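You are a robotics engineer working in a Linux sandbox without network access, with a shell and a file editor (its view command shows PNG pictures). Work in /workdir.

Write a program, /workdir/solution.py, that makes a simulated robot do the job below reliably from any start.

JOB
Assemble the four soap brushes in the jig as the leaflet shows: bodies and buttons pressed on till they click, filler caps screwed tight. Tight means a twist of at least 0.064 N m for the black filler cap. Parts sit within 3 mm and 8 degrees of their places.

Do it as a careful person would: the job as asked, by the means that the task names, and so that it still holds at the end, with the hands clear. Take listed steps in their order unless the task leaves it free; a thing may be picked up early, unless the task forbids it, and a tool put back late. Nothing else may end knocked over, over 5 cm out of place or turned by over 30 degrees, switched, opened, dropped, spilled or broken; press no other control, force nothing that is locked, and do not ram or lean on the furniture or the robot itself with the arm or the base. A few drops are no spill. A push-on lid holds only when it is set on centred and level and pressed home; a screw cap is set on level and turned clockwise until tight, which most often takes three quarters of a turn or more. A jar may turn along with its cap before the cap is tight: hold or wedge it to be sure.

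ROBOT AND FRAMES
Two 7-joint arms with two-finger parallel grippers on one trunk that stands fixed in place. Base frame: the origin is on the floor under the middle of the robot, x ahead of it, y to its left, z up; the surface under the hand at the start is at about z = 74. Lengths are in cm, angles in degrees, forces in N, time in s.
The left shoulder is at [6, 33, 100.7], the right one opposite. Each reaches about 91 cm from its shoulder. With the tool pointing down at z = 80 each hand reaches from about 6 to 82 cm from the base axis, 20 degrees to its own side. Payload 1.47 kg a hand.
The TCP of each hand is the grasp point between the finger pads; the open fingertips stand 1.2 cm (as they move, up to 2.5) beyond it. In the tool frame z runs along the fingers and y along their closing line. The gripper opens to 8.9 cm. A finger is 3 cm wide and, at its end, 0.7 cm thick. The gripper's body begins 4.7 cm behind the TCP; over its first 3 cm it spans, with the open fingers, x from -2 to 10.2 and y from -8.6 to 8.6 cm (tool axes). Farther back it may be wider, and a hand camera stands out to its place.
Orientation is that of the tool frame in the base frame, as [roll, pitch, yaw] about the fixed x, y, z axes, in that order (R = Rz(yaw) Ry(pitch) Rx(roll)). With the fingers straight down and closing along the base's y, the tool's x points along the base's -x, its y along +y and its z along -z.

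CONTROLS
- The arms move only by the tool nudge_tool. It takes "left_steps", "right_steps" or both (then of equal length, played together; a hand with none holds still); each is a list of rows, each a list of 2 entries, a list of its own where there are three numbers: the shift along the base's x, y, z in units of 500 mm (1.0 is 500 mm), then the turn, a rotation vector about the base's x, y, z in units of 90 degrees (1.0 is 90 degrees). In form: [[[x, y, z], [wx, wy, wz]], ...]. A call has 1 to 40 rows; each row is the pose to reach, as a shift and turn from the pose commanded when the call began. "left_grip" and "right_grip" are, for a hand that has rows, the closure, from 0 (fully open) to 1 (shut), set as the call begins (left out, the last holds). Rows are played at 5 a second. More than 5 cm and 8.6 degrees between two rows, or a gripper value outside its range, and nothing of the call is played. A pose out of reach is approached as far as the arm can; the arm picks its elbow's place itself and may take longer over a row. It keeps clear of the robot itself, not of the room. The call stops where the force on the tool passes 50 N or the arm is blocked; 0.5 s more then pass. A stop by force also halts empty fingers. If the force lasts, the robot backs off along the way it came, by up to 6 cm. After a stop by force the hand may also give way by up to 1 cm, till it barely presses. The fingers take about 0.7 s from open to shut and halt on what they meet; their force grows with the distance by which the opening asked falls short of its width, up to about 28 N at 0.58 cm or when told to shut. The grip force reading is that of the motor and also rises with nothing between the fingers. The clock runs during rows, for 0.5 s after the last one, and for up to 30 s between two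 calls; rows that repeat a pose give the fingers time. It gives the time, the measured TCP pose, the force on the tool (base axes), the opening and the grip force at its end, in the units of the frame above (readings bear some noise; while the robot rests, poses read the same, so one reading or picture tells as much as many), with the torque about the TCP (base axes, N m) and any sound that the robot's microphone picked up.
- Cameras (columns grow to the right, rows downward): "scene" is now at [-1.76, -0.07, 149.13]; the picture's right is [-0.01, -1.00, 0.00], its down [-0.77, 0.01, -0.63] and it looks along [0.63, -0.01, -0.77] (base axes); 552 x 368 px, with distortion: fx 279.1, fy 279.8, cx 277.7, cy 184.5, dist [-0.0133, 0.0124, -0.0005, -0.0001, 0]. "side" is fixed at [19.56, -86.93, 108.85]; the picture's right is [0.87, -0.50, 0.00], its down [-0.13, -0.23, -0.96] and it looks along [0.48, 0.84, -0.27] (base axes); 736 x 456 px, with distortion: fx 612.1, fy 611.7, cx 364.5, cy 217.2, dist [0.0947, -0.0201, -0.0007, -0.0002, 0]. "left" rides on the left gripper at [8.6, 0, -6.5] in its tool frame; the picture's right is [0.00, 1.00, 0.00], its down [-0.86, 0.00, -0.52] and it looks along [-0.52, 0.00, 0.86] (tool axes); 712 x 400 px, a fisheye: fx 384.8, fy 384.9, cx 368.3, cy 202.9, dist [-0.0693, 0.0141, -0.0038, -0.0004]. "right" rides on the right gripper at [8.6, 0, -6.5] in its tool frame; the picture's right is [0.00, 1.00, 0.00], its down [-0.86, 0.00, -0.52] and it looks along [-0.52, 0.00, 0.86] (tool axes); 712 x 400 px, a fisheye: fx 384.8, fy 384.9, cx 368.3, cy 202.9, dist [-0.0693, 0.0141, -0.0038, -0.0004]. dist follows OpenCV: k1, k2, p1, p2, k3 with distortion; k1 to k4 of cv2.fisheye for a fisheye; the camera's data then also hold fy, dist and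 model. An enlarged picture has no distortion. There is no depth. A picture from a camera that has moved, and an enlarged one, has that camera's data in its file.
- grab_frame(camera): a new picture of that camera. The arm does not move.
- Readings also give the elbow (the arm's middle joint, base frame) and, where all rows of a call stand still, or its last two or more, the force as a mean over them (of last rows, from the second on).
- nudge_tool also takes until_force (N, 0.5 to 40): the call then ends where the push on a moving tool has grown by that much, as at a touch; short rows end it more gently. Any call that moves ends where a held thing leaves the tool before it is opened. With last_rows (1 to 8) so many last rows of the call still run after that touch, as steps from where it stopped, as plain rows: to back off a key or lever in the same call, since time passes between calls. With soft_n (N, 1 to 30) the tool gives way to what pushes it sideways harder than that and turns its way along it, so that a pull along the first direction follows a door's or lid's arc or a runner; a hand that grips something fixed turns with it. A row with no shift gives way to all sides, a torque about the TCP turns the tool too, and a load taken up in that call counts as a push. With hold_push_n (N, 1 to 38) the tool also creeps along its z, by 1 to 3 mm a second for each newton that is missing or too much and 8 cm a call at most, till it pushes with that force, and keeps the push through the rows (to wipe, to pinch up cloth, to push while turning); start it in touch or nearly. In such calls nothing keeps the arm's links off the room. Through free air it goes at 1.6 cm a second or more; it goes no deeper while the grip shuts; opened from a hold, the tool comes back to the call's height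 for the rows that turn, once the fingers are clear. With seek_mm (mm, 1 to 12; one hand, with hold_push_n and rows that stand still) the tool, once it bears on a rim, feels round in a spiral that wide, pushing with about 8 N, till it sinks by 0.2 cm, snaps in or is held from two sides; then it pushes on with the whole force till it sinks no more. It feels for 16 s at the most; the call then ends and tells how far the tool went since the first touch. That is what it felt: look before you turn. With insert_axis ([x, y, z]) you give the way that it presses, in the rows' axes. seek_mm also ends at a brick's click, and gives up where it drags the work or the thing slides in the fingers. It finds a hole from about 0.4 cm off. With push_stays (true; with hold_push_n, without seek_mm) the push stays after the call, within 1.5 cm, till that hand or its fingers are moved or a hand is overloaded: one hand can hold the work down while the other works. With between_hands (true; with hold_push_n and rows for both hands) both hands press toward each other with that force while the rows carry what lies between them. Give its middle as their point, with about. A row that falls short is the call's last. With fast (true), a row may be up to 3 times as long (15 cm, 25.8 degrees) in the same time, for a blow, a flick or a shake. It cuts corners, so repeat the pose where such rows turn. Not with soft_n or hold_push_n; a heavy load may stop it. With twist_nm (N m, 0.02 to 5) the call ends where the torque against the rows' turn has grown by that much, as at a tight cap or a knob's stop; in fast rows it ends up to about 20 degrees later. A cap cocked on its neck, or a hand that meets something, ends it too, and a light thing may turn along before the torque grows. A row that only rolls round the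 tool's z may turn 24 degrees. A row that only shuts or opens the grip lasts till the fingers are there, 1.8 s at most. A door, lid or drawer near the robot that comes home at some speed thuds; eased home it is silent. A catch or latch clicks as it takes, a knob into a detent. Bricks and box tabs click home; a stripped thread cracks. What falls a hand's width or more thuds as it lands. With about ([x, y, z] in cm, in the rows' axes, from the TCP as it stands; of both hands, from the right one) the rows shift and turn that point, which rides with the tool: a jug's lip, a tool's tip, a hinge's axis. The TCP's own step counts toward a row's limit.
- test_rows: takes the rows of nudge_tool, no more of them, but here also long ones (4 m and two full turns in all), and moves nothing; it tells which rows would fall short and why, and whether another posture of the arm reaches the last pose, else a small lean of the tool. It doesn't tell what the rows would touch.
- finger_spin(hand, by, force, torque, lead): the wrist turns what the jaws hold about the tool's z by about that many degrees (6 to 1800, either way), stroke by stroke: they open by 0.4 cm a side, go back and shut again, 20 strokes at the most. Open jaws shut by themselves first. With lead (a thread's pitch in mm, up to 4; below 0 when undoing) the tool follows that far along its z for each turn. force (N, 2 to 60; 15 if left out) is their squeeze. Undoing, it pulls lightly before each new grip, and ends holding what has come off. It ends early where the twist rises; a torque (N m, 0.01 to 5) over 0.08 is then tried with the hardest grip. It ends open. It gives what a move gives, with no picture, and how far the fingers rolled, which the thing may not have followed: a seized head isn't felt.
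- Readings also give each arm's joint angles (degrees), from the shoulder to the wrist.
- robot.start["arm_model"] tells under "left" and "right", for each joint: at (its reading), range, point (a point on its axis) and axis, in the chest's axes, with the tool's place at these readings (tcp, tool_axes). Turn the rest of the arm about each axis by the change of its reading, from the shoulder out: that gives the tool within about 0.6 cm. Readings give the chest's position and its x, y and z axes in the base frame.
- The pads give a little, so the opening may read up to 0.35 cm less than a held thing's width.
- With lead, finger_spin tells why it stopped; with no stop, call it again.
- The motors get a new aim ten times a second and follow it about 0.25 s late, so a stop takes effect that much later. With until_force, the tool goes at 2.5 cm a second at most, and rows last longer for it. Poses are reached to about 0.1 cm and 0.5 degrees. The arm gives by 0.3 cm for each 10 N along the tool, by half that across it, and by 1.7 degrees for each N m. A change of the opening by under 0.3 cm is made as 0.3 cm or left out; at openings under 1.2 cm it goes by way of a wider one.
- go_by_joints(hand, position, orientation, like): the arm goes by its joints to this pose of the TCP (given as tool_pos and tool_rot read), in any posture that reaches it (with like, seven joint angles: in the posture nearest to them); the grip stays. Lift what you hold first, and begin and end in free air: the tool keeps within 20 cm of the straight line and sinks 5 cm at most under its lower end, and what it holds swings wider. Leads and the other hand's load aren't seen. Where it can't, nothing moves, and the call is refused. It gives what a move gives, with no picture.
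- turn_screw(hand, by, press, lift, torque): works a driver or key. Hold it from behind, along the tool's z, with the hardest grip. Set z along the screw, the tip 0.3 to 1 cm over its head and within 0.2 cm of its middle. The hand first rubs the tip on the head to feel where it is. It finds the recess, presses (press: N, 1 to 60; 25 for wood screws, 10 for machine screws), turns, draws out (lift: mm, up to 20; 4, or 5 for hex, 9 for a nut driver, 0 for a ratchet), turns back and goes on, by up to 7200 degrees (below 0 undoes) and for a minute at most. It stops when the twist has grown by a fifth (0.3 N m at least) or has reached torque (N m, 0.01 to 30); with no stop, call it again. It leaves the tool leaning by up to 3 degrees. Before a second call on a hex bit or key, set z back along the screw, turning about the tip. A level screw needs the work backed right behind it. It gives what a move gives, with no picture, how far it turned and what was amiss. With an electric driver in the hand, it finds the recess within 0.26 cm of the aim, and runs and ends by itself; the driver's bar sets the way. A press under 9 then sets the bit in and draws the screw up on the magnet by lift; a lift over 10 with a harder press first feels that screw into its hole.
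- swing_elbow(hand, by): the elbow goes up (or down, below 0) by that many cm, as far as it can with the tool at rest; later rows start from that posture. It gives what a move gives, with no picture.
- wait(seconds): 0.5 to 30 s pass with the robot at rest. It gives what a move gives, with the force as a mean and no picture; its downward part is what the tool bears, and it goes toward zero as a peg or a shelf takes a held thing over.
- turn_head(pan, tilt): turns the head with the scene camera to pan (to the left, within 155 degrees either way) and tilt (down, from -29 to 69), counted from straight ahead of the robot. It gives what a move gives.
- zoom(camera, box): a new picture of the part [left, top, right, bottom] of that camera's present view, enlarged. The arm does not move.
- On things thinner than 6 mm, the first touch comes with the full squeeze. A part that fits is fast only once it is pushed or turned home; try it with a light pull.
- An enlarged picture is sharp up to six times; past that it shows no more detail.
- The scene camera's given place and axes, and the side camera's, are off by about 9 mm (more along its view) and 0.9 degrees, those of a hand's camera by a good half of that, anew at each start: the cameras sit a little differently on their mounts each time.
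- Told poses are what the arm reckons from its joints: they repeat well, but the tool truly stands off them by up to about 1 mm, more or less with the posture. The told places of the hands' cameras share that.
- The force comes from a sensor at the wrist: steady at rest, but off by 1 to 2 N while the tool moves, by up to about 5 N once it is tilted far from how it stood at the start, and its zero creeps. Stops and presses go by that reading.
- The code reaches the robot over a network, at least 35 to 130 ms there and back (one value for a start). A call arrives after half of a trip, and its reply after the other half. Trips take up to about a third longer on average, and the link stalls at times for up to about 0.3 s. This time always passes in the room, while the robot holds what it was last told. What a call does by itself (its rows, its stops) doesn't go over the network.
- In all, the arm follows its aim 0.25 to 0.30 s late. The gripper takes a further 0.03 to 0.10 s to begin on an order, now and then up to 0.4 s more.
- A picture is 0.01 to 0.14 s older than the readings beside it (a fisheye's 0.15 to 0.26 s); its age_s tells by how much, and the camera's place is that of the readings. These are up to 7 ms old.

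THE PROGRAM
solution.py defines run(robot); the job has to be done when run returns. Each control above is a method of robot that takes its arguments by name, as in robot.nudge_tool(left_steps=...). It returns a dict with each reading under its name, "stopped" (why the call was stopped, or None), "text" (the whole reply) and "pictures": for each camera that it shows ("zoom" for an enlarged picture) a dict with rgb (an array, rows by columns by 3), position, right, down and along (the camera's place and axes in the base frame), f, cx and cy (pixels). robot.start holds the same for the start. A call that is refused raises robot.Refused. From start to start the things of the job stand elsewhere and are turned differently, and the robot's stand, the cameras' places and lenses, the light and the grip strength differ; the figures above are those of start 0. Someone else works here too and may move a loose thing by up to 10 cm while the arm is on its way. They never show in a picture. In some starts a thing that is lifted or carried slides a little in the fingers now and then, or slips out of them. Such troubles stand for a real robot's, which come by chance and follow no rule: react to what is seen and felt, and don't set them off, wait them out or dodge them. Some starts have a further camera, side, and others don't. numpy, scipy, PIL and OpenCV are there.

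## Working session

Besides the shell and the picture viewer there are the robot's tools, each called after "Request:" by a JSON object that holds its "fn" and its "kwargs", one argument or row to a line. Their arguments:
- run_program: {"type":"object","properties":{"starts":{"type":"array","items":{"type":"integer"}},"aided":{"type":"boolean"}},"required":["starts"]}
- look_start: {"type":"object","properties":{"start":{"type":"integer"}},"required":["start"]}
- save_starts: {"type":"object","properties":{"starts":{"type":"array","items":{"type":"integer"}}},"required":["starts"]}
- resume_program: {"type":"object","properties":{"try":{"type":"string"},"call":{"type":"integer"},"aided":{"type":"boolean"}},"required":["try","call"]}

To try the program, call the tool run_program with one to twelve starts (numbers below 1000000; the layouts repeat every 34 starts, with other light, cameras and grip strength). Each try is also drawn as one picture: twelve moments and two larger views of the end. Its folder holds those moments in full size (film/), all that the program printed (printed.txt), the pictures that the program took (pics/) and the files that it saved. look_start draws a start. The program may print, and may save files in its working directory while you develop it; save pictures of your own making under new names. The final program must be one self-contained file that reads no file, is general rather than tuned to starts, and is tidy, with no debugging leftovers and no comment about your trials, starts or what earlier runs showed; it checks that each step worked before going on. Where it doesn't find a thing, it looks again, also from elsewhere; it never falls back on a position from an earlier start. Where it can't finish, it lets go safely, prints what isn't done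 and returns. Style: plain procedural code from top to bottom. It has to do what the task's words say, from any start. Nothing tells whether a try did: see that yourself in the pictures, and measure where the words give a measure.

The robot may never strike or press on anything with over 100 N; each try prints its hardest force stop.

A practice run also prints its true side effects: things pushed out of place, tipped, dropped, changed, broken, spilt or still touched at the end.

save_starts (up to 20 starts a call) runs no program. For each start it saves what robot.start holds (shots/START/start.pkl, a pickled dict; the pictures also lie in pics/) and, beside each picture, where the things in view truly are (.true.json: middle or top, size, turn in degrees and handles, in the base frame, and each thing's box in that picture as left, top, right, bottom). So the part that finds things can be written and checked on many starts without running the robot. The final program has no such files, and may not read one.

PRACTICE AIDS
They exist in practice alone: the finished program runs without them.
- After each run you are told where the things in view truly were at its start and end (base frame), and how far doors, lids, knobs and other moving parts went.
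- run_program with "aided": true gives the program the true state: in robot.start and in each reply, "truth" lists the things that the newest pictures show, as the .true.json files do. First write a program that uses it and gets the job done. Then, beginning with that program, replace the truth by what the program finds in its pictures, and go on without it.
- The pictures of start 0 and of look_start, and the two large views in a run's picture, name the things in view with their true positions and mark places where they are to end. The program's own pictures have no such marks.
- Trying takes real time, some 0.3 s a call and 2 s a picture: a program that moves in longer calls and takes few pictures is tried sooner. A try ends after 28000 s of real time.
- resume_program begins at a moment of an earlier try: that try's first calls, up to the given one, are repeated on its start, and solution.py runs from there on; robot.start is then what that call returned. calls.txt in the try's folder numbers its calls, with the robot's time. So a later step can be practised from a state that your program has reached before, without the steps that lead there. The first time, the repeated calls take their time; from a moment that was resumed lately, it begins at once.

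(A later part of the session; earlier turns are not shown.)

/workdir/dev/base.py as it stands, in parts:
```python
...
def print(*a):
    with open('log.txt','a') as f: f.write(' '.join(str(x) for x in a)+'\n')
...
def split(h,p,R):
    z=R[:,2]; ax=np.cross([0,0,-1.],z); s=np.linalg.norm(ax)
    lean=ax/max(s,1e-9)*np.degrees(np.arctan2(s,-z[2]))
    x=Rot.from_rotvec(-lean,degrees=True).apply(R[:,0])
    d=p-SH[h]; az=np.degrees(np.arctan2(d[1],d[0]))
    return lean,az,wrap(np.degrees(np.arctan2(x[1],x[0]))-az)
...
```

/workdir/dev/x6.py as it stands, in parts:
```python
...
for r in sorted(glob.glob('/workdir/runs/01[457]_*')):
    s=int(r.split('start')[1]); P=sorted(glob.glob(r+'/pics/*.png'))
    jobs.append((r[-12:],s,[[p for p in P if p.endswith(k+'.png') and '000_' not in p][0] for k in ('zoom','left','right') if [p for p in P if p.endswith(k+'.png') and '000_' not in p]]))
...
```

Request:
{"fn": "run_program", "kwargs": {
  "starts": [204,207,209,212,215,218,221,224,228,231,232,237],
  "aided": false
}}

```text
start 204: the program ran to its end; ended at 1702 s after 1069 calls; force stops 0; side effects: none; picture: runs/030_start204/film.png
truly, at the start (base frame, cm): green bristle pad middle [73.7, -34.1, 76.2], turned -24.0 degrees; pump plunger middle [50.6, -16.6, 75.2], turned 159.0 degrees; blue bristle pad middle [78.1, -19.2, 76.2], turned 55.0 degrees; pump plunger middle [45.1, -34.1, 75.2], turned 147.0 degrees; pink bristle pad middle [77.1, -44.0, 75.8], turned -80.0 degrees; pump plunger middle [66.7, -21.4, 76.1], turned -47.0 degrees; yellow bristle pad middle [73.5, -25.8, 76.2], turned -90.0 degrees; pump plunger middle [51.1, -38.7, 75.2], turned 87.0 degrees; green brush body middle [56.2, 31.4, 76.3], turned 92.0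 degrees; orange button middle [53.5, -21.0, 74.6], turned -102.0 degrees; black filler cap middle [58.0, -20.0, 75.6], turned -90.0 degrees; blue brush body middle [66.3, 18.7, 76.3], turned -90.0 degrees; orange button middle [63.7, -30.6, 75.5], turned -78.0 degrees; black filler cap middle [45.6, -24.2, 74.7], turned -16.0 degrees; pink brush body middle [66.3, 36.7, 76.3], turned -90.0 degrees; orange button middle [63.4, -22.3, 75.5], turned 5.0 degrees
truly, at the end (base frame, cm): green bristle pad middle [61.0, 9.6, 77.4], turned -91.0 degrees; pump plunger middle [61.3, 3.0, 79.9], turned 165.0 degrees; blue bristle pad middle [61.2, 3.0, 77.4], turned 89.0 degrees; pump plunger middle [61.3, -10.2, 79.9], turned 158.0 degrees; pink bristle pad middle [61.2, -3.6, 77.4], turned -91.0 degrees; pump plunger middle [61.3, -3.6, 79.9], turned -40.0 degrees; yellow bristle pad middle [61.3, -10.2, 77.4], turned -91.0 degrees; pump plunger middle [61.1, 9.6, 79.9], turned 124.0 degrees; green brush body middle [66.3, 9.5, 79.6], turned -91.0 degrees; orange button middle [61.2, -10.2, 80.9], turned -87.0 degrees; black filler cap middle [72.2, 9.4, 81.0], turned -46.0 degrees; blue brush body middle [66.6, 2.9, 79.6], turned -91.0 degrees; orange button middle [61.2, 3.0, 80.9], turned -48.0 degrees; black filler cap middle [72.4, -3.8, 81.0], turned 43.0 degrees; pink brush body middle [66.6, -3.7, 79.6], turned -91.0 degrees; orange button middle [61.2, -3.6, 80.9], turned 30.0 degrees

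start 207: the program ran to its end; ended at 1729 s after 1158 calls; force stops 0; side effects: none; picture: runs/030_start207/film.png
truly, at the start (base frame, cm): green bristle pad middle [76.8, -28.8, 75.8], turned -102.0 degrees; pump plunger middle [58.0, 0.0, 75.2], turned 21.0 degrees; blue bristle pad middle [87.9, -4.9, 75.3], turned -46.0 degrees; pump plunger middle [73.6, -13.2, 76.1], turned 119.0 degrees; pink bristle pad middle [77.5, -15.6, 76.2], turned 3.0 degrees; pump plunger middle [50.7, 1.0, 75.2], turned -15.0 degrees; yellow bristle pad middle [84.9, -21.5, 75.8], turned -94.0 degrees; pump plunger middle [67.4, -25.3, 76.1], turned -90.0 degrees; green brush body middle [71.3, 45.7, 76.3], turned -90.0 degrees; orange button middle [67.8, -5.0, 75.5], turned -90.0 degrees; black filler cap middle [58.9, -3.8, 75.2], turned -1.0 degrees; blue brush body middle [71.3, 33.7, 76.3], turned -90.0 degrees; orange button middle [68.9, -12.0, 75.5], turned 26.0 degrees; black filler cap middle [54.2, -7.4, 74.7], turned 35.0 degrees; pink brush body middle [71.3, 51.7, 76.3], turned -90.0 degrees; orange button middle [58.3, -12.8, 74.6], turned 90.0 degrees
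truly, at the end (base frame, cm): green bristle pad middle [66.3, 24.5, 77.4], turned -90.0 degrees; pump plunger middle [66.3, 17.8, 79.9], turned 73.0 degrees; blue bristle pad middle [66.3, 17.9, 77.4], turned -91.0 degrees; pump plunger middle [66.3, 4.6, 79.9], turned 139.0 degrees; pink bristle pad middle [66.1, 11.3, 77.4], turned 89.0 degrees; pump plunger middle [66.4, 24.5, 79.9], turned -1.0 degrees; yellow bristle pad middle [66.3, 4.7, 77.4], turned -91.0 degrees; pump plunger middle [66.2, 11.3, 79.9], turned -67.0 degrees; green brush body middle [71.6, 24.4, 79.6], turned -91.0 degrees; orange button middle [66.3, 17.9, 80.9], turned -67.0 degrees; black filler cap middle [77.3, 11.1, 81.0], turned 180.0 degrees; blue brush body middle [71.6, 17.8, 79.6], turned -91.0 degrees; orange button middle [66.1, 11.3, 80.9], turned 48.0 degrees; black filler cap middle [77.5, 24.3, 81.0], turned 118.0 degrees; pink brush body middle [71.5, 11.2, 79.6], turned -91.0 degrees; orange button middle [66.3, 24.5, 80.9], turned 73.0 degrees

start 209: the program ran to its end; ended at 1530 s after 1032 calls; force stops 0; side effects: none; picture: runs/030_start209/film.png
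truly, at the start (base frame, cm): green bristle pad middle [73.5, -26.6, 76.2], turned -90.0 degrees; pump plunger middle [67.3, -23.6, 76.1], turned -152.0 degrees; blue bristle pad middle [76.6, -13.3, 76.2], turned 87.0 degrees; pump plunger middle [65.1, -18.4, 76.1], turned -67.0 degrees; pink bristle pad middle [76.8, -33.1, 76.2], turned -143.0 degrees; pump plunger middle [67.5, -26.6, 76.1], turned -90.0 degrees; yellow bristle pad middle [73.5, -20.8, 76.2], turned -90.0 degrees; pump plunger middle [64.3, -39.0, 75.2], turned 129.0 degrees; green brush body middle [66.3, 35.7, 76.3], turned -90.0 degrees; orange button middle [63.0, -13.1, 75.5], turned 46.0 degrees; black filler cap middle [55.1, -15.1, 75.6], turned -148.0 degrees; blue brush body middle [66.3, 23.7, 76.3], turned -90.0 degrees; orange button middle [61.8, -27.1, 75.5], turned 109.0 degrees; black filler cap middle [62.7, -22.6, 75.6], turned 22.0 degrees; pink brush body middle [57.9, 44.9, 76.3], turned 90.0 degrees; orange button middle [48.3, -21.5, 74.6], turned -72.0 degrees
truly, at the end (base frame, cm): green bristle pad middle [61.3, 14.6, 77.4], turned -91.0 degrees; pump plunger middle [61.2, 1.3, 79.9], turned -172.0 degrees; blue bristle pad middle [61.1, 7.9, 77.4], turned 89.0 degrees; pump plunger middle [61.1, 8.0, 79.9], turned -56.0 degrees; pink bristle pad middle [61.1, 1.3, 77.4], turned -92.0 degrees; pump plunger middle [61.2, -5.2, 79.9], turned -68.0 degrees; yellow bristle pad middle [61.2, -5.3, 77.4], turned -91.0 degrees; pump plunger middle [61.3, 14.5, 79.9], turned -179.0 degrees; green brush body middle [66.6, 14.5, 79.6], turned -91.0 degrees; orange button middle [61.2, 14.6, 80.9], turned 84.0 degrees; black filler cap middle [72.4, 14.3, 81.0],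 turned -81.0 degrees; blue brush body middle [66.4, 7.8, 79.6], turned -91.0 degrees; orange button middle [61.1, 1.3, 80.9], turned 82.0 degrees; black filler cap middle [72.3, 1.1, 81.0], turned 82.0 degrees; pink brush body middle [66.5, 1.2, 79.6], turned -91.0 degrees; orange button middle [61.1, 7.9, 80.9], turned -57.0 degrees

start 212: the program ran to its end; ended at 1609 s after 1035 calls; force stops 0; side effects: none; picture: runs/030_start212/film.png
truly, at the start (base frame, cm): green bristle pad middle [63.5, -26.6, 76.2], turned -90.0 degrees; pump plunger middle [58.2, -11.4, 76.1], turned 143.0 degrees; blue bristle pad middle [72.3, -7.3, 75.3], turned -179.0 degrees; pump plunger middle [41.2, -29.3, 75.2], turned -114.0 degrees; pink bristle pad middle [69.7, -33.5, 75.9], turned 129.0 degrees; pump plunger middle [55.9, -18.2, 76.1], turned -14.0 degrees; yellow bristle pad middle [63.5, -20.8, 76.2], turned -90.0 degrees; pump plunger middle [41.3, -36.3, 75.2], turned 146.0 degrees; green brush body middle [54.9, 34.9, 76.3], turned -87.0 degrees; orange button middle [44.8, -17.0, 75.5], turned -152.0 degrees; black filler cap middle [28.1, -13.6, 74.7], turned -12.0 degrees; blue brush body middle [56.3, 23.7, 76.3], turned -90.0 degrees; orange button middle [37.5, -15.7, 74.6], turned 42.0 degrees; black filler cap middle [41.1, -12.6, 74.7], turned -126.0 degrees; pink brush body middle [56.3, 41.7, 76.3], turned -90.0 degrees; orange button middle [36.8, -22.2, 74.6], turned -170.0 degrees
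truly, at the end (base frame, cm): green bristle pad middle [51.1, 14.6, 77.4], turned -91.0 degrees; pump plunger middle [51.2, 14.6, 79.9], turned -157.0 degrees; blue bristle pad middle [51.2, 8.0, 77.4], turned -91.0 degrees; pump plunger middle [51.1, -5.2, 79.9], turned -95.0 degrees; pink bristle pad middle [51.3, 1.4, 77.4], turned 89.0 degrees; pump plunger middle [51.3, 8.0, 79.9], turned 15.0 degrees; yellow bristle pad middle [51.0, -5.2, 77.4], turned -91.0 degrees; pump plunger middle [51.3, 1.4, 79.9], turned -176.0 degrees; green brush body middle [56.4, 14.5, 79.6], turned -91.0 degrees; orange button middle [51.1, 14.6, 80.9], turned -136.0 degrees; black filler cap middle [62.5, 1.3, 81.0], turned 11.0 degrees; blue brush body middle [56.6, 7.9, 79.6], turned -91.0 degrees; orange button middle [51.2, 8.0, 80.9], turned 64.0 degrees; black filler cap middle [62.2, -5.4, 81.0], turned -9.0 degrees; pink brush body middle [56.6, 1.4, 79.6], turned -91.0 degrees; orange button middle [51.3, 1.4, 80.9], turned -155.0 degrees

start 215: the program ran to its end; ended at 1515 s after 1013 calls; force stops 0; side effects: none; picture: runs/030_start215/film.png
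truly, at the start (base frame, cm): green bristle pad middle [75.2, -26.8, 76.2], turned 3.0 degrees; pump plunger middle [62.8, -28.7, 76.1], turned 69.0 degrees; blue bristle pad middle [80.6, -6.0, 75.8], turned -99.0 degrees; pump plunger middle [58.4, -30.1, 76.1], turned -85.0 degrees; pink bristle pad middle [79.6, -34.0, 75.9], turned -99.0 degrees; pump plunger middle [65.0, -22.4, 76.1], turned -2.0 degrees; yellow bristle pad middle [76.3, -20.3, 76.2], turned 9.0 degrees; pump plunger middle [42.5, -34.2, 75.2], turned -161.0 degrees; green brush body middle [66.3, 35.7, 76.3], turned -90.0 degrees; orange button middle [41.3, -17.1, 74.6], turned -6.0 degrees; black filler cap middle [55.4, -16.0, 75.6], turned 153.0 degrees; blue brush body middle [66.3, 23.7, 76.3], turned -90.0 degrees; orange button middle [62.7, -13.7, 75.5], turned 18.0 degrees; black filler cap middle [59.8, -20.9, 75.6], turned 125.0 degrees; pink brush body middle [66.3, 41.7, 76.3], turned -90.0 degrees; orange button middle [58.8, -26.6, 75.5], turned 105.0 degrees
truly, at the end (base frame, cm): green bristle pad middle [61.2, 14.6, 77.4], turned 89.0 degrees; pump plunger middle [61.3, 14.5, 79.9], turned 108.0 degrees; blue bristle pad middle [61.1, 8.0, 77.4], turned -91.0 degrees; pump plunger middle [61.1, 1.4, 79.9], turned -107.0 degrees; pink bristle pad middle [61.1, 1.4, 77.4], turned -91.0 degrees; pump plunger middle [61.1, 7.9, 79.9], turned 21.0 degrees; yellow bristle pad middle [61.2, -5.2, 77.4], turned 89.0 degrees; pump plunger middle [61.2, -5.2, 79.9], turned -123.0 degrees; green brush body middle [66.6, 14.5, 79.6], turned -91.0 degrees; orange button middle [61.2, -5.2, 80.9], turned -7.0 degrees; black filler cap middle [72.4, 14.4, 81.0], turned -136.0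 degrees; blue brush body middle [66.4, 7.9, 79.6], turned -91.0 degrees; orange button middle [61.2, 14.6, 80.9], turned 46.0 degrees; black filler cap middle [72.4, -5.4, 81.0], turned -180.0 degrees; pink brush body middle [66.4, 1.3, 79.6], turned -91.0 degrees; orange button middle [61.1, 1.4, 80.9], turned 135.0 degrees

start 218: the program ran to its end; ended at 1521 s after 985 calls; force stops 0; side effects: none; picture: runs/030_start218/film.png
truly, at the start (base frame, cm): green bristle pad middle [75.3, -33.7, 75.7], turned 7.0 degrees; pump plunger middle [63.2, -23.8, 76.1], turned -119.0 degrees; blue bristle pad middle [78.1, -9.4, 75.3], turned -146.0 degrees; pump plunger middle [48.7, -35.8, 75.2], turned -75.0 degrees; pink bristle pad middle [74.2, -40.8, 76.0], turned 79.0 degrees; pump plunger middle [43.9, -34.2, 75.2], turned 161.0 degrees; yellow bristle pad middle [68.5, -25.8, 76.2], turned -90.0 degrees; pump plunger middle [39.5, -39.5, 75.2], turned 34.0 degrees; green brush body middle [61.4, 30.7, 76.3], turned -90.0 degrees; orange button middle [57.8, -20.0, 75.5], turned -90.0 degrees; black filler cap middle [50.8, -31.1, 75.6], turned -50.0 degrees; blue brush body middle [61.4, 18.7, 76.3], turned -90.0 degrees; orange button middle [53.8, -23.9, 75.5], turned 175.0 degrees; black filler cap middle [41.8, -17.3, 74.7], turned -18.0 degrees; pink brush body middle [61.4, 36.7, 76.3], turned -90.0 degrees; orange button middle [53.4, -19.1, 75.5], turned 154.0 degrees
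truly, at the end (base frame, cm): green bristle pad middle [56.3, 9.6, 77.4], turned 89.0 degrees; pump plunger middle [56.3, 9.6, 79.9], turned -89.0 degrees; blue bristle pad middle [56.3, 3.0, 77.4], turned -91.0 degrees; pump plunger middle [56.4, 2.9, 79.9], turned 7.0 degrees; pink bristle pad middle [56.3, -3.7, 77.4], turned 89.0 degrees; pump plunger middle [56.3, -3.7, 79.9], turned -166.0 degrees; yellow bristle pad middle [56.3, -10.2, 77.4], turned -90.0 degrees; pump plunger middle [56.4, -10.2, 79.9], turned 73.0 degrees; green brush body middle [61.6, 9.5, 79.6], turned -91.0 degrees; orange button middle [56.3, 9.6, 80.9], turned -58.0 degrees; black filler cap middle [67.5, 2.7, 81.0], turned 29.0 degrees; blue brush body middle [61.6, 2.9, 79.6], turned -91.0 degrees; orange button middle [56.3, -10.2, 80.9], turned -166.0 degrees; black filler cap middle [67.5, 9.4, 81.0], turned 73.0 degrees; pink brush body middle [61.6, -3.8, 79.6], turned -91.0 degrees; orange button middle [56.3, -3.7, 80.9], turned 133.0 degrees

start 221: the program ran to its end; ended at 1549 s after 1013 calls; force stops 0; side effects: none; picture: runs/030_start221/film.png
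truly, at the start (base frame, cm): green bristle pad middle [71.9, -33.5, 76.0], turned 3.0 degrees; pump plunger middle [63.9, -13.0, 76.1], turned 105.0 degrees; blue bristle pad middle [75.7, -4.1, 75.7], turned 155.0 degrees; pump plunger middle [59.3, -20.1, 76.1], turned 68.0 degrees; pink bristle pad middle [68.1, -21.9, 76.2], turned 119.0 degrees; pump plunger middle [39.7, -23.5, 75.2], turned 101.0 degrees; yellow bristle pad middle [74.6, -21.7, 75.8], turned -8.0 degrees; pump plunger middle [54.5, -32.4, 76.1], turned -35.0 degrees; green brush body middle [61.4, 40.7, 76.3], turned -90.0 degrees; orange button middle [58.7, -14.8, 75.5], turned 97.0 degrees; black filler cap middle [50.6, -11.7, 75.6], turned -141.0 degrees; blue brush body middle [61.4, 28.7, 76.3], turned -90.0 degrees; orange button middle [48.9, -20.3, 75.1], turned 172.0 degrees; black filler cap middle [54.6, -19.3, 75.6], turned 166.0 degrees; pink brush body middle [61.4, 46.7, 76.3], turned -90.0 degrees; orange button middle [41.9, -8.2, 74.6], turned -4.0 degrees
truly, at the end (base frame, cm): green bristle pad middle [56.2, 19.5, 77.4], turned 89.0 degrees; pump plunger middle [56.2, 19.4, 79.9], turned 124.0 degrees; blue bristle pad middle [56.2, 12.9, 77.4], turned -92.0 degrees; pump plunger middle [56.2, 12.9, 79.9], turned 96.0 degrees; pink bristle pad middle [56.3, 6.3, 77.4], turned 89.0 degrees; pump plunger middle [56.3, -0.3, 79.9], turned 111.0 degrees; yellow bristle pad middle [56.3, -0.3, 77.4], turned 89.0 degrees; pump plunger middle [56.3, 6.3, 79.9], turned 6.0 degrees; green brush body middle [61.6, 19.4, 79.6], turned -91.0 degrees; orange button middle [56.2, 19.5, 80.9], turned 121.0 degrees; black filler cap middle [67.4, 19.3, 81.0], turned -63.0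 degrees; blue brush body middle [61.5, 12.8, 79.6], turned -91.0 degrees; orange button middle [56.3, 6.3, 80.9], turned -98.0 degrees; black filler cap middle [67.4, 12.7, 81.0], turned -123.0 degrees; pink brush body middle [61.6, 6.2, 79.6], turned -91.0 degrees; orange button middle [56.2, 12.9, 80.9], turned 3.0 degrees

start 224: the program ran to its end; ended at 1745 s after 1066 calls; force stops 0; side effects: none; picture: runs/030_start224/film.png
truly, at the start (base frame, cm): green bristle pad middle [70.2, -28.5, 75.8], turned 23.0 degrees; pump plunger middle [58.7, -21.7, 76.1], turned 44.0 degrees; blue bristle pad middle [67.8, -19.4, 76.2], turned -169.0 degrees; pump plunger middle [39.8, -35.4, 75.2], turned 116.0 degrees; pink bristle pad middle [66.0, -40.7, 76.2], turned -41.0 degrees; pump plunger middle [44.8, -34.4, 76.1], turned 140.0 degrees; yellow bristle pad middle [63.5, -25.8, 76.2], turned -90.0 degrees; pump plunger middle [60.5, -44.2, 75.2], turned -52.0 degrees; green brush body middle [56.3, 30.7, 76.3], turned -90.0 degrees; orange button middle [44.0, -21.8, 75.2], turned 35.0 degrees; black filler cap middle [49.8, -17.6, 75.6], turned -105.0 degrees; blue brush body middle [56.3, 18.7, 76.3], turned -90.0 degrees; orange button middle [47.6, -30.3, 75.5], turned 70.0 degrees; black filler cap middle [43.8, -26.1, 75.1], turned -5.0 degrees; pink brush body middle [56.3, 36.7, 76.3], turned -90.0 degrees; orange button middle [52.8, -31.6, 75.5], turned -90.0 degrees
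truly, at the end (base frame, cm): green bristle pad middle [51.3, 9.6, 77.4], turned 90.0 degrees; pump plunger middle [51.2, 3.1, 79.9], turned 79.0 degrees; blue bristle pad middle [51.2, 3.0, 77.4], turned -91.0 degrees; pump plunger middle [51.4, -10.2, 79.9], turned 147.0 degrees; pink bristle pad middle [51.2, -3.6, 77.4], turned -91.0 degrees; pump plunger middle [51.3, -3.6, 79.9], turned 169.0 degrees; yellow bristle pad middle [51.3, -10.2, 77.4], turned -91.0 degrees; pump plunger middle [51.3, 9.7, 79.9], turned 9.0 degrees; green brush body middle [56.6, 9.6, 79.6], turned -91.0 degrees; orange button middle [51.2, -3.6, 80.9], turned 74.0 degrees; black filler cap middle [62.4, 9.5, 81.0], turned -90.0 degrees; blue brush body middle [56.6, 3.0, 79.6], turned -90.0 degrees; orange button middle [51.2, 3.0, 80.9], turned 116.0 degrees; black filler cap middle [62.5, -10.4, 81.0], turned 69.0 degrees; pink brush body middle [56.5, -3.7, 79.6], turned -91.0 degrees; orange button middle [51.2, 9.6, 80.9], turned -44.0 degrees

start 228: the program ran to its end; ended at 1552 s after 1033 calls; force stops 0; side effects: none; picture: runs/030_start228/film.png
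truly, at the start (base frame, cm): green bristle pad middle [69.5, -29.5, 76.2], turned 131.0 degrees; pump plunger middle [58.3, -11.9, 76.1], turned -104.0 degrees; blue bristle pad middle [77.2, -7.3, 75.3], turned 103.0 degrees; pump plunger middle [62.5, -19.1, 76.1], turned -145.0 degrees; pink bristle pad middle [74.7, -37.0, 75.9], turned -83.0 degrees; pump plunger middle [50.5, -30.2, 76.1], turned -9.0 degrees; yellow bristle pad middle [68.5, -20.8, 76.2], turned -90.0 degrees; pump plunger middle [54.5, -37.4, 76.1], turned -166.0 degrees; green brush body middle [61.4, 35.7, 76.3], turned -90.0 degrees; orange button middle [55.9, -20.9, 75.5], turned -15.0 degrees; black filler cap middle [37.3, -16.3, 74.7], turned 74.0 degrees; blue brush body middle [61.4, 23.7, 76.3], turned -90.0 degrees; orange button middle [43.2, -21.4, 74.6], turned -68.0 degrees; black filler cap middle [48.6, -14.9, 74.7], turned 145.0 degrees; pink brush body middle [73.2, 29.7, 76.3], turned -177.0 degrees; orange button middle [57.8, -26.6, 75.5], turned -90.0 degrees
truly, at the end (base frame, cm): green bristle pad middle [56.3, 14.5, 77.4], turned 90.0 degrees; pump plunger middle [56.3, -5.3, 79.9], turned -75.0 degrees; blue bristle pad middle [56.3, 7.9, 77.4], turned 89.0 degrees; pump plunger middle [56.3, 8.0, 79.9], turned -120.0 degrees; pink bristle pad middle [56.3, 1.3, 77.4], turned -91.0 degrees; pump plunger middle [56.3, 1.3, 79.9], turned 11.0 degrees; yellow bristle pad middle [56.2, -5.3, 77.4], turned -91.0 degrees; pump plunger middle [56.3, 14.5, 79.9], turned -113.0 degrees; green brush body middle [61.6, 14.4, 79.6], turned -91.0 degrees; orange button middle [56.3, 1.3, 80.9], turned 7.0 degrees; black filler cap middle [67.5, 7.7, 81.0], turned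 155.0 degrees; blue brush body middle [61.6, 7.8, 79.6], turned -91.0 degrees; orange button middle [56.2, -5.3, 80.9], turned -52.0 degrees; black filler cap middle [67.4, -5.5, 81.0], turned -147.0 degrees; pink brush body middle [61.6, 1.2, 79.6], turned -91.0 degrees; orange button middle [56.3, 14.5, 80.9], turned -57.0 degrees

start 231: the program ran to its end; ended at 1681 s after 1205 calls; force stops 0; side effects: none; picture: runs/030_start231/film.png
truly, at the start (base frame, cm): green bristle pad middle [80.5, -26.6, 76.2], turned 138.0 degrees; pump plunger middle [72.5, -15.0, 76.1], turned -90.0 degrees; blue bristle pad middle [87.3, 1.5, 75.3], turned 102.0 degrees; pump plunger middle [49.7, -9.1, 75.2], turned 117.0 degrees; pink bristle pad middle [77.7, -34.7, 76.2], turned 70.0 degrees; pump plunger middle [51.6, -29.0, 75.2], turned -144.0 degrees; yellow bristle pad middle [78.5, -20.8, 76.2], turned -90.0 degrees; pump plunger middle [65.3, -32.9, 76.1], turned 43.0 degrees; green brush body middle [71.4, 35.7, 76.3], turned -90.0 degrees; orange button middle [63.4, -20.7, 75.5], turned -9.0 degrees; black filler cap middle [68.3, -22.3, 75.6], turned 116.0 degrees; blue brush body middle [63.1, 22.7, 76.3], turned -93.0 degrees; orange button middle [55.5, -13.9, 74.6], turned 155.0 degrees; black filler cap middle [49.1, -16.3, 74.7], turned 123.0 degrees; pink brush body middle [69.2, 44.3, 76.3], turned -92.0 degrees; orange button middle [67.8, -26.6, 75.5], turned -90.0 degrees
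truly, at the end (base frame, cm): green bristle pad middle [66.1, 14.4, 77.4], turned 89.0 degrees; pump plunger middle [66.2, 7.9, 79.9], turned -75.0 degrees; blue bristle pad middle [66.1, 7.9, 77.4], turned 89.0 degrees; pump plunger middle [66.1, 14.3, 79.9], turned 146.0 degrees; pink bristle pad middle [66.2, 1.3, 77.4], turned 88.0 degrees; pump plunger middle [66.3, 1.3, 79.9], turned -119.0 degrees; yellow bristle pad middle [66.1, -5.3, 77.4], turned -90.0 degrees; pump plunger middle [66.2, -5.3, 79.9], turned 66.0 degrees; green brush body middle [71.5, 14.3, 79.6], turned -91.0 degrees; orange button middle [66.1, 7.9, 80.9], turned -1.0 degrees; black filler cap middle [77.3, 7.7, 81.0], turned -174.0 degrees; blue brush body middle [71.4, 7.8, 79.6], turned -91.0 degrees; orange button middle [66.1, 14.4, 80.9], turned -177.0 degrees; black filler cap middle [77.3, 14.3, 81.0], turned -160.0 degrees; pink brush body middle [71.6, 1.2, 79.6], turned -91.0 degrees; orange button middle [66.2, 1.3, 80.9], turned -83.0 degrees

start 232: the program ran to its end; ended at 1734 s after 1079 calls; force stops 0; side effects: none; picture: runs/030_start232/film.png
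truly, at the start (base frame, cm): green bristle pad middle [66.8, -20.8, 76.2], turned -19.0 degrees; pump plunger middle [51.1, -6.8, 76.1], turned 143.0 degrees; blue bristle pad middle [77.2, -9.7, 75.3], turned 92.0 degrees; pump plunger middle [39.6, -24.5, 75.2], turned -131.0 degrees; pink bristle pad middle [69.3, -32.0, 76.2], turned -106.0 degrees; pump plunger middle [59.7, -11.5, 76.1], turned -170.0 degrees; yellow bristle pad middle [76.5, -15.9, 75.5], turned 173.0 degrees; pump plunger middle [48.4, -31.0, 75.2], turned -59.0 degrees; green brush body middle [61.3, 40.7, 76.3], turned -90.0 degrees; orange button middle [43.7, -8.3, 74.6], turned 132.0 degrees; black filler cap middle [36.4, -9.1, 74.7], turned 92.0 degrees; blue brush body middle [61.3, 28.7, 76.3], turned -90.0 degrees; orange button middle [41.6, -16.2, 74.6], turned -97.0 degrees; black filler cap middle [52.4, -21.7, 75.6], turned -114.0 degrees; pink brush body middle [57.2, 47.1, 76.3], turned 92.0 degrees; orange button middle [50.9, -13.6, 75.5], turned -131.0 degrees
truly, at the end (base frame, cm): green bristle pad middle [56.0, 19.6, 77.4], turned -91.0 degrees; pump plunger middle [56.1, 19.5, 79.9], turned 145.0 degrees; blue bristle pad middle [56.0, 12.9, 77.4], turned 89.0 degrees; pump plunger middle [56.2, -0.3, 79.9], turned -117.0 degrees; pink bristle pad middle [56.1, 6.3, 77.4], turned -91.0 degrees; pump plunger middle [56.1, 12.9, 79.9], turned -153.0 degrees; yellow bristle pad middle [56.1, -0.3, 77.4], turned 88.0 degrees; pump plunger middle [56.1, 6.4, 79.9], turned -23.0 degrees; green brush body middle [61.4, 19.5, 79.6], turned -91.0 degrees; orange button middle [56.1, 6.3, 80.9], turned 136.0 degrees; black filler cap middle [67.3, -0.5, 81.0],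 turned 132.0 degrees; blue brush body middle [61.4, 12.8, 79.6], turned -91.0 degrees; orange button middle [56.1, -0.3, 80.9], turned -99.0 degrees; black filler cap middle [67.2, 12.7, 81.0], turned -35.0 degrees; pink brush body middle [61.4, 6.3, 79.6], turned -91.0 degrees; orange button middle [56.0, 19.6, 80.9], turned -103.0 degrees

start 237: the program ran to its end; ended at 1428 s after 922 calls; force stops 0; side effects: none; picture: runs/030_start237/film.png
truly, at the start (base frame, cm): green bristle pad middle [66.5, -26.4, 76.2], turned -5.0 degrees; pump plunger middle [57.2, -22.9, 76.1], turned 20.0 degrees; blue bristle pad middle [66.5, -13.8, 76.2], turned -10.0 degrees; pump plunger middle [43.7, -28.6, 75.2], turned -92.0 degrees; pink bristle pad middle [66.7, -34.8, 76.2], turned 25.0 degrees; pump plunger middle [53.5, -29.3, 76.1], turned 92.0 degrees; yellow bristle pad middle [63.5, -20.8, 76.2], turned -90.0 degrees; pump plunger middle [52.6, -36.0, 76.1], turned -147.0 degrees; green brush body middle [56.3, 35.7, 76.3], turned -90.0 degrees; orange button middle [52.8, -15.0, 75.5], turned -90.0 degrees; black filler cap middle [46.5, -15.0, 75.6], turned 95.0 degrees; blue brush body middle [56.3, 23.7, 76.3], turned -90.0 degrees; orange button middle [52.8, -20.8, 75.5], turned -90.0 degrees; black filler cap middle [29.3, -15.6, 74.7], turned -116.0 degrees; pink brush body middle [54.1, 43.8, 76.3], turned 84.0 degrees; orange button middle [42.6, -16.2, 74.6], turned 165.0 degrees
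truly, at the end (base frame, cm): green bristle pad middle [51.1, 14.6, 77.4], turned 89.0 degrees; pump plunger middle [51.3, 8.0, 79.9], turned 49.0 degrees; blue bristle pad middle [51.2, 8.0, 77.4], turned -91.0 degrees; pump plunger middle [51.2, -5.3, 79.9], turned -63.0 degrees; pink bristle pad middle [51.2, 1.4, 77.4], turned 89.0 degrees; pump plunger middle [51.3, 1.4, 79.9], turned 109.0 degrees; yellow bristle pad middle [51.1, -5.3, 77.4], turned -92.0 degrees; pump plunger middle [51.1, 14.6, 79.9], turned -100.0 degrees; green brush body middle [56.4, 14.5, 79.6], turned -91.0 degrees; orange button middle [51.0, 14.6, 80.9], turned -56.0 degrees; black filler cap middle [62.2, 14.4, 81.0], turned 139.0 degrees; blue brush body middle [56.6, 7.9, 79.6], turned -91.0 degrees; orange button middle [51.2, 8.0, 80.9], turned -65.0 degrees; black filler cap middle [62.3, -5.4, 81.0], turned -76.0 degrees; pink brush body middle [56.6, 1.3, 79.6], turned -91.0 degrees; orange button middle [51.2, 1.4, 80.9], turned -177.0 degrees
```

```bash
cd /workdir && md5sum solution.py && for d in runs/030_start*; do echo "$d: printed=$(wc -c < $d/printed.txt) bytes; $(ls $d | tr '\n' ' ')"; cat $d/printed.txt; done; ls runs/030_start204/film; head -20 runs/030_start204/calls.txt; cat dev/seq.py
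```

```text
375aadf7f9b1ada8feba397147fb83ba  solution.py
runs/030_start204: printed=0 bytes; calls.txt film film.png pics printed.txt solution.py 
runs/030_start207: printed=0 bytes; calls.txt film film.png pics printed.txt solution.py 
runs/030_start209: printed=0 bytes; calls.txt film film.png pics printed.txt solution.py 
runs/030_start212: printed=0 bytes; calls.txt film film.png pics printed.txt solution.py 
runs/030_start215: printed=0 bytes; calls.txt film film.png pics printed.txt solution.py 
runs/030_start218: printed=0 bytes; calls.txt film film.png pics printed.txt solution.py 
runs/030_start221: printed=0 bytes; calls.txt film film.png pics printed.txt solution.py 
runs/030_start224: printed=0 bytes; calls.txt film film.png pics printed.txt solution.py 
runs/030_start228: printed=0 bytes; calls.txt film film.png pics printed.txt solution.py 
runs/030_start231: printed=0 bytes; calls.txt film film.png pics printed.txt solution.py 
runs/030_start232: printed=0 bytes; calls.txt film film.png pics printed.txt solution.py 
runs/030_start237: printed=0 bytes; calls.txt film film.png pics printed.txt solution.py 
00_0s.png
01_52s.png
02_93s.png
03_180s.png
04_263s.png
05_417s.png
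06_575s.png
07_828s.png
08_972s.png
09_1198s.png
10_1402s.png
11_1702s.png
1 5.1 s nudge_tool
2 6.6 s nudge_tool
3 7.5 s go_by_joints
4 12.6 s nudge_tool
5 13.8 s nudge_tool
6 15.5 s go_by_joints
7 15.6 s grab_frame
8 15.8 s zoom
9 19.7 s go_by_joints
10 23.8 s nudge_tool
11 23.9 s grab_frame
12 27.9 s nudge_tool
13 28.0 s grab_frame
14 30.8 s nudge_tool
15 30.9 s grab_frame
16 33.4 s nudge_tool
17 33.6 s grab_frame
18 36.5 s nudge_tool
19 36.6 s grab_frame
20 39.2 s nudge_tool
import json,glob,os,sys
d='runs/'+sys.argv[1]
fs=[f for f in glob.glob(d+'/pics/*.json') if not os.path.basename(f).startswith('000')]
fs.sort(key=lambda f:int(os.path.basename(f).split('_')[0]))
out=[]
for f in fs:
    j=json.load(open(f)); p=j['position']; a=j['along']; n=int(os.path.basename(f).split('_')[0])
    import numpy as np
    R=np.array([j['right'],j['down'],j['along']]).T
    import cv2
    h,w=cv2.imread(f[:-5]+'.png').shape[:2]
    r=R@np.array([(w/2-j['cx'])/j['f'],(h/2-j['cy'])/j['f'],1]); q=np.array(p)+r*(76.5-p[2])/r[2]
    if n>=int(sys.argv[2]): out.append('%d:%s'%(n,'HEAD' if p[2]>140 else '%.0f,%.0f%s'%(q[0],q[1],'^' if p[2]>97 else '')))
print(' '.join(out))
```

View /workdir/runs/030_start204/film.png

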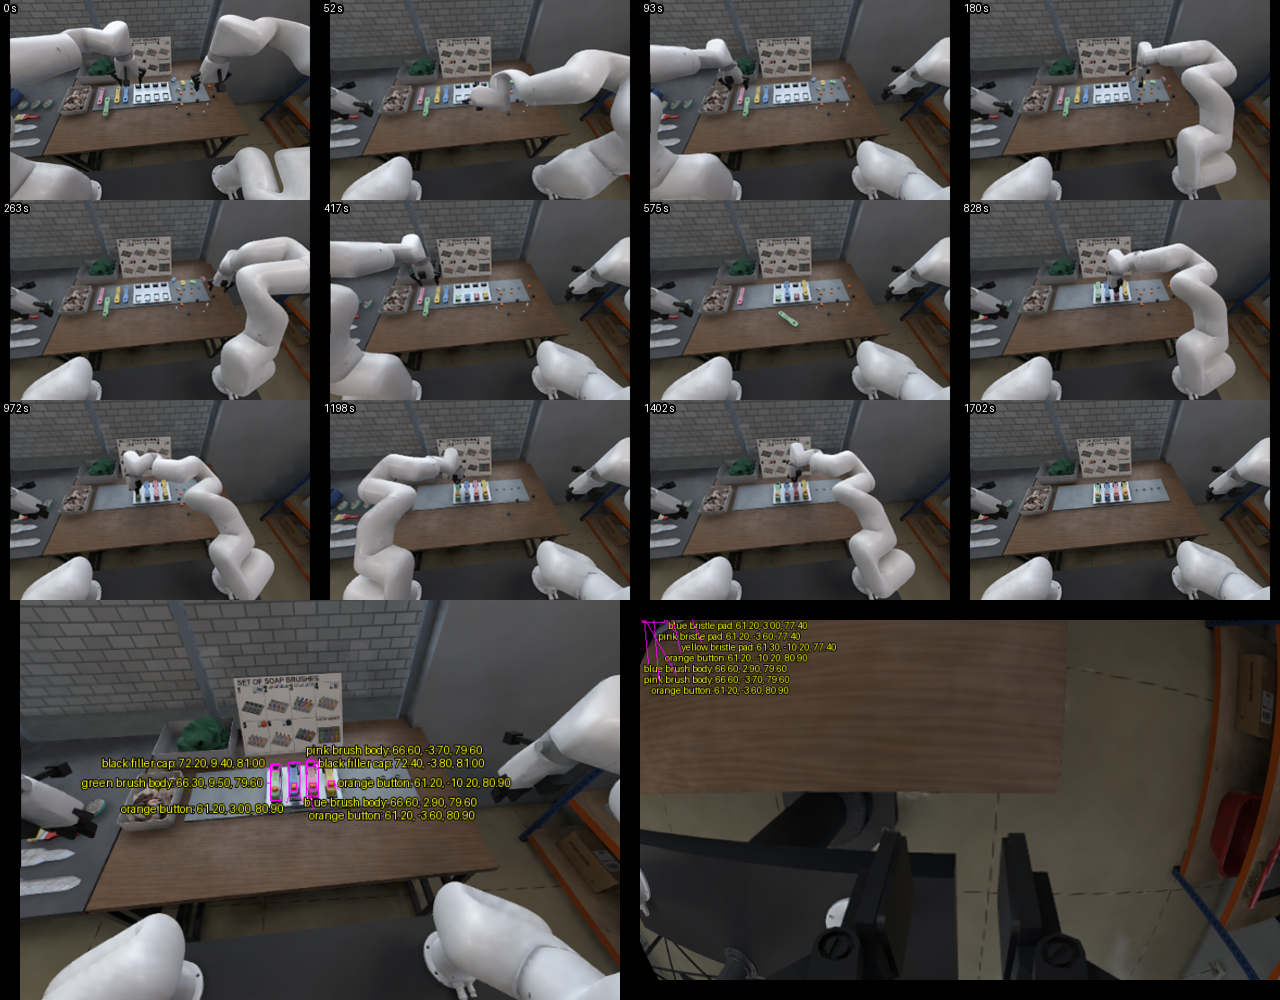

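```bash
cd /workdir && cat > dev/endmont.py <<'EOF'
import glob,os,sys,json,cv2,numpy as np
run=sys.argv[1]
tiles=[];tiles2=[]
for d in sorted(glob.glob('runs/%s_start*'%run)):
    f=sorted(glob.glob(d+'/film/*.png'))[-1]
    im=cv2.imread(f);h,w=im.shape[:2]
    c=im[int(.33*h):int(.68*h),int(.25*w):int(.78*w)]
    c=cv2.resize(c,(600,264),interpolation=cv2.INTER_CUBIC)
    cv2.putText(c,d.split('start')[1],(5,22),0,.8,(0,255,255),2);tiles.append(c)
    fs=[g for g in glob.glob(d+'/pics/*.png')]
    fs.sort(key=lambda g:int(os.path.basename(g).split('_')[0]))
    print(d,[os.path.basename(g) for g in fs[-5:]], im.shape)
rows=[np.hstack(tiles[i:i+3]) for i in range(0,len(tiles),3)]
cv2.imwrite('dev/end_%s.png'%run,np.vstack(rows))
EOF
python dev/endmont.py 030; for s in 204 207 209 212 215 218 221 224 228 231 232 237; do echo "== $s"; python dev/seq.py 030_start$s 0 | tr ' ' '\n' | grep -c HEAD; done; cat src/70_run.py
```

```text
runs/030_start204 ['1056_zoom.png', '1058_zoom.png', '1060_zoom.png', '1066_zoom.png', '1128_zoom.png'] (400, 640, 3)
runs/030_start207 ['1009_zoom.png', '1097_zoom.png', '1103_zoom.png', '1109_zoom.png', '1217_zoom.png'] (400, 640, 3)
runs/030_start209 ['954_zoom.png', '1017_zoom.png', '1019_zoom.png', '1025_zoom.png', '1089_zoom.png'] (400, 640, 3)
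runs/030_start212 ['1020_zoom.png', '1022_zoom.png', '1024_zoom.png', '1030_zoom.png', '1093_zoom.png'] (400, 640, 3)
runs/030_start215 ['939_zoom.png', '1001_zoom.png', '1003_zoom.png', '1009_zoom.png', '1071_zoom.png'] (400, 640, 3)
runs/030_start218 ['907_zoom.png', '968_zoom.png', '971_zoom.png', '977_zoom.png', '1041_zoom.png'] (400, 640, 3)
runs/030_start221 ['935_zoom.png', '999_zoom.png', '1001_zoom.png', '1007_zoom.png', '1071_zoom.png'] (400, 640, 3)
runs/030_start224 ['994_zoom.png', '1057_zoom.png', '1059_zoom.png', '1065_zoom.png', '1125_zoom.png'] (400, 640, 3)
runs/030_start228 ['958_zoom.png', '1022_zoom.png', '1024_zoom.png', '1031_zoom.png', '1092_zoom.png'] (400, 640, 3)
runs/030_start231 ['1068_zoom.png', '1154_zoom.png', '1156_zoom.png', '1162_zoom.png', '1265_zoom.png'] (400, 640, 3)
runs/030_start232 ['1003_zoom.png', '1065_zoom.png', '1067_zoom.png', '1073_zoom.png', '1138_zoom.png'] (400, 640, 3)
runs/030_start237 ['842_zoom.png', '907_zoom.png', '909_zoom.png', '915_zoom.png', '978_zoom.png'] (400, 640, 3)
== 204
14
== 207
14
== 209
18
== 212
16
== 215
14
== 218
16
== 221
16
== 224
20
== 228
14
== 231
14
== 232
16
== 237
14


# ---------------------------------------------------------------- the job

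def bring(plan, station):
    """Takes a part to its seat, or to a resting place on the way. Returns whether it is then fast on its seat."""
    hand, part, kind = plan["hand"], plan["part"], plan["part"]["kind"]
    started = on_thread(part, station)
    if started:
        spin = seat_options(hand, part, part["pose"], plan["hold"][None], np.array([plan["width"]]))[0][0]
        plan["pick"] = part["pose"] @ spin @ plan["hold"]
    if not grip(plan):
        return False
    if started:
        seat = pose_of([*part["pose"][:2, 3], seat_of(hand, kind, station)[2, 3]])
        state["turned"][station] = state["turned"][station] if state["turned"][station] > 0 else THREAD
    else:
        move(hand, lifted(state["aim"][hand], 1.5), step=1)
        if can_hand_over(kind, plan["hold"], plan["point"]):
            hand_over(plan)
        seat = set_on(plan, station) if plan["direct"] else None
        state["turned"][station] = 0.0
    if seat is None:
        (set_down if holding(plan) else lose)(plan)
        return False
    home = (seat @ inverse(part["grasp"]))[2, 3]
    tight = kind == "cap" and screw_on(plan, station)
    if kind not in ("pad", "cap") and plan["point"][0] == 0:
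        push(hand, 20, home + (0.6 if kind == "plunger" else -0.3))
    part.update(pose=shifted(seat, UP * max(0, tool_pose(hand)[2, 3] - home)), presses=0)
    let_go(hand, plan["width"] + FINGER_GAP)
    check_seat(hand, part, station)
    return tight or state["clicked"]


def fit_part(kind, station):
    """Brings one part to its place in a station and makes it fast. Returns whether that worked."""
    colour, dead_ends = ROUND.get(kind, state["colours"][station]), 0
    for _ in range(16):
        state["clicked"] = False
        if not loose(kind, colour):
            search(kind, colour)
        parts = loose(kind, colour)
        seated = [part for part in parts if on_seat(part, station)]
        pressing = seated and kind != "cap" and (seated[0]["presses"] < 2 or kind == "plunger")
        plan = plan_for(parts, station) if parts and not pressing else None
        if pressing:
            part, fast = seated[0], kind == "pad" or press_home(seated[0], station)
        elif plan:
            log("PLAN", kind, station, plan["hand"], "cost", plan["cost"], plan["direct"], middle_of(plan["part"]), "tool", angle_between(plan["pick"][:3, 2], -UP), "point", plan["point"], "in tool", carried(inverse(plan["hold"]), plan["point"]))
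            part, fast = plan["part"], bring(plan, station)
        else:
            log("NO PLAN", kind, station, len(parts))
            dead_ends, fast = dead_ends + 1, False
            if dead_ends > 5:
                break
            parts.sort(key=lambda part: np.linalg.norm(middle_of(part) - seat_of(None, kind, station)[:3, 3]))
            if not any(rake(part) for part in parts):
                dead_ends += 2
                for part in parts:
                    part.update(measured=False, score=2.0)
        if fast:
            part.update(placed=True, measured=True, pose=seat_of(None, kind, station))
            state["parts"] = [other for other in state["parts"] if other is not part] + [part]
            return True
    return False


def way_to_jig(kind, station):
    """How far the nearest part for a station lies from the jig. Near parts go first, being in the way of far ones."""
    parts = loose(kind, ROUND.get(kind, state["colours"][station]))
    return min((np.linalg.norm(middle_of(part) - state["bench"][:3, 3]) for part in parts), default=np.inf)


def run(robot):
    if not prepare(robot):
        print("Nothing is done: the jig and its labels were not found.")
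        return
    stations = list(range(4))
    for kind in KINDS:
        survey()
        waiting = sorted(stations, key=lambda station: way_to_jig(kind, station))
        for _ in range(2):
            waiting = [station for station in waiting if not fit_part(kind, station)]
        for station in waiting:
            print(f"Not done: the {state['colours'][station]} brush, from its {kind} on.")
            stations.remove(station)
    park()
```

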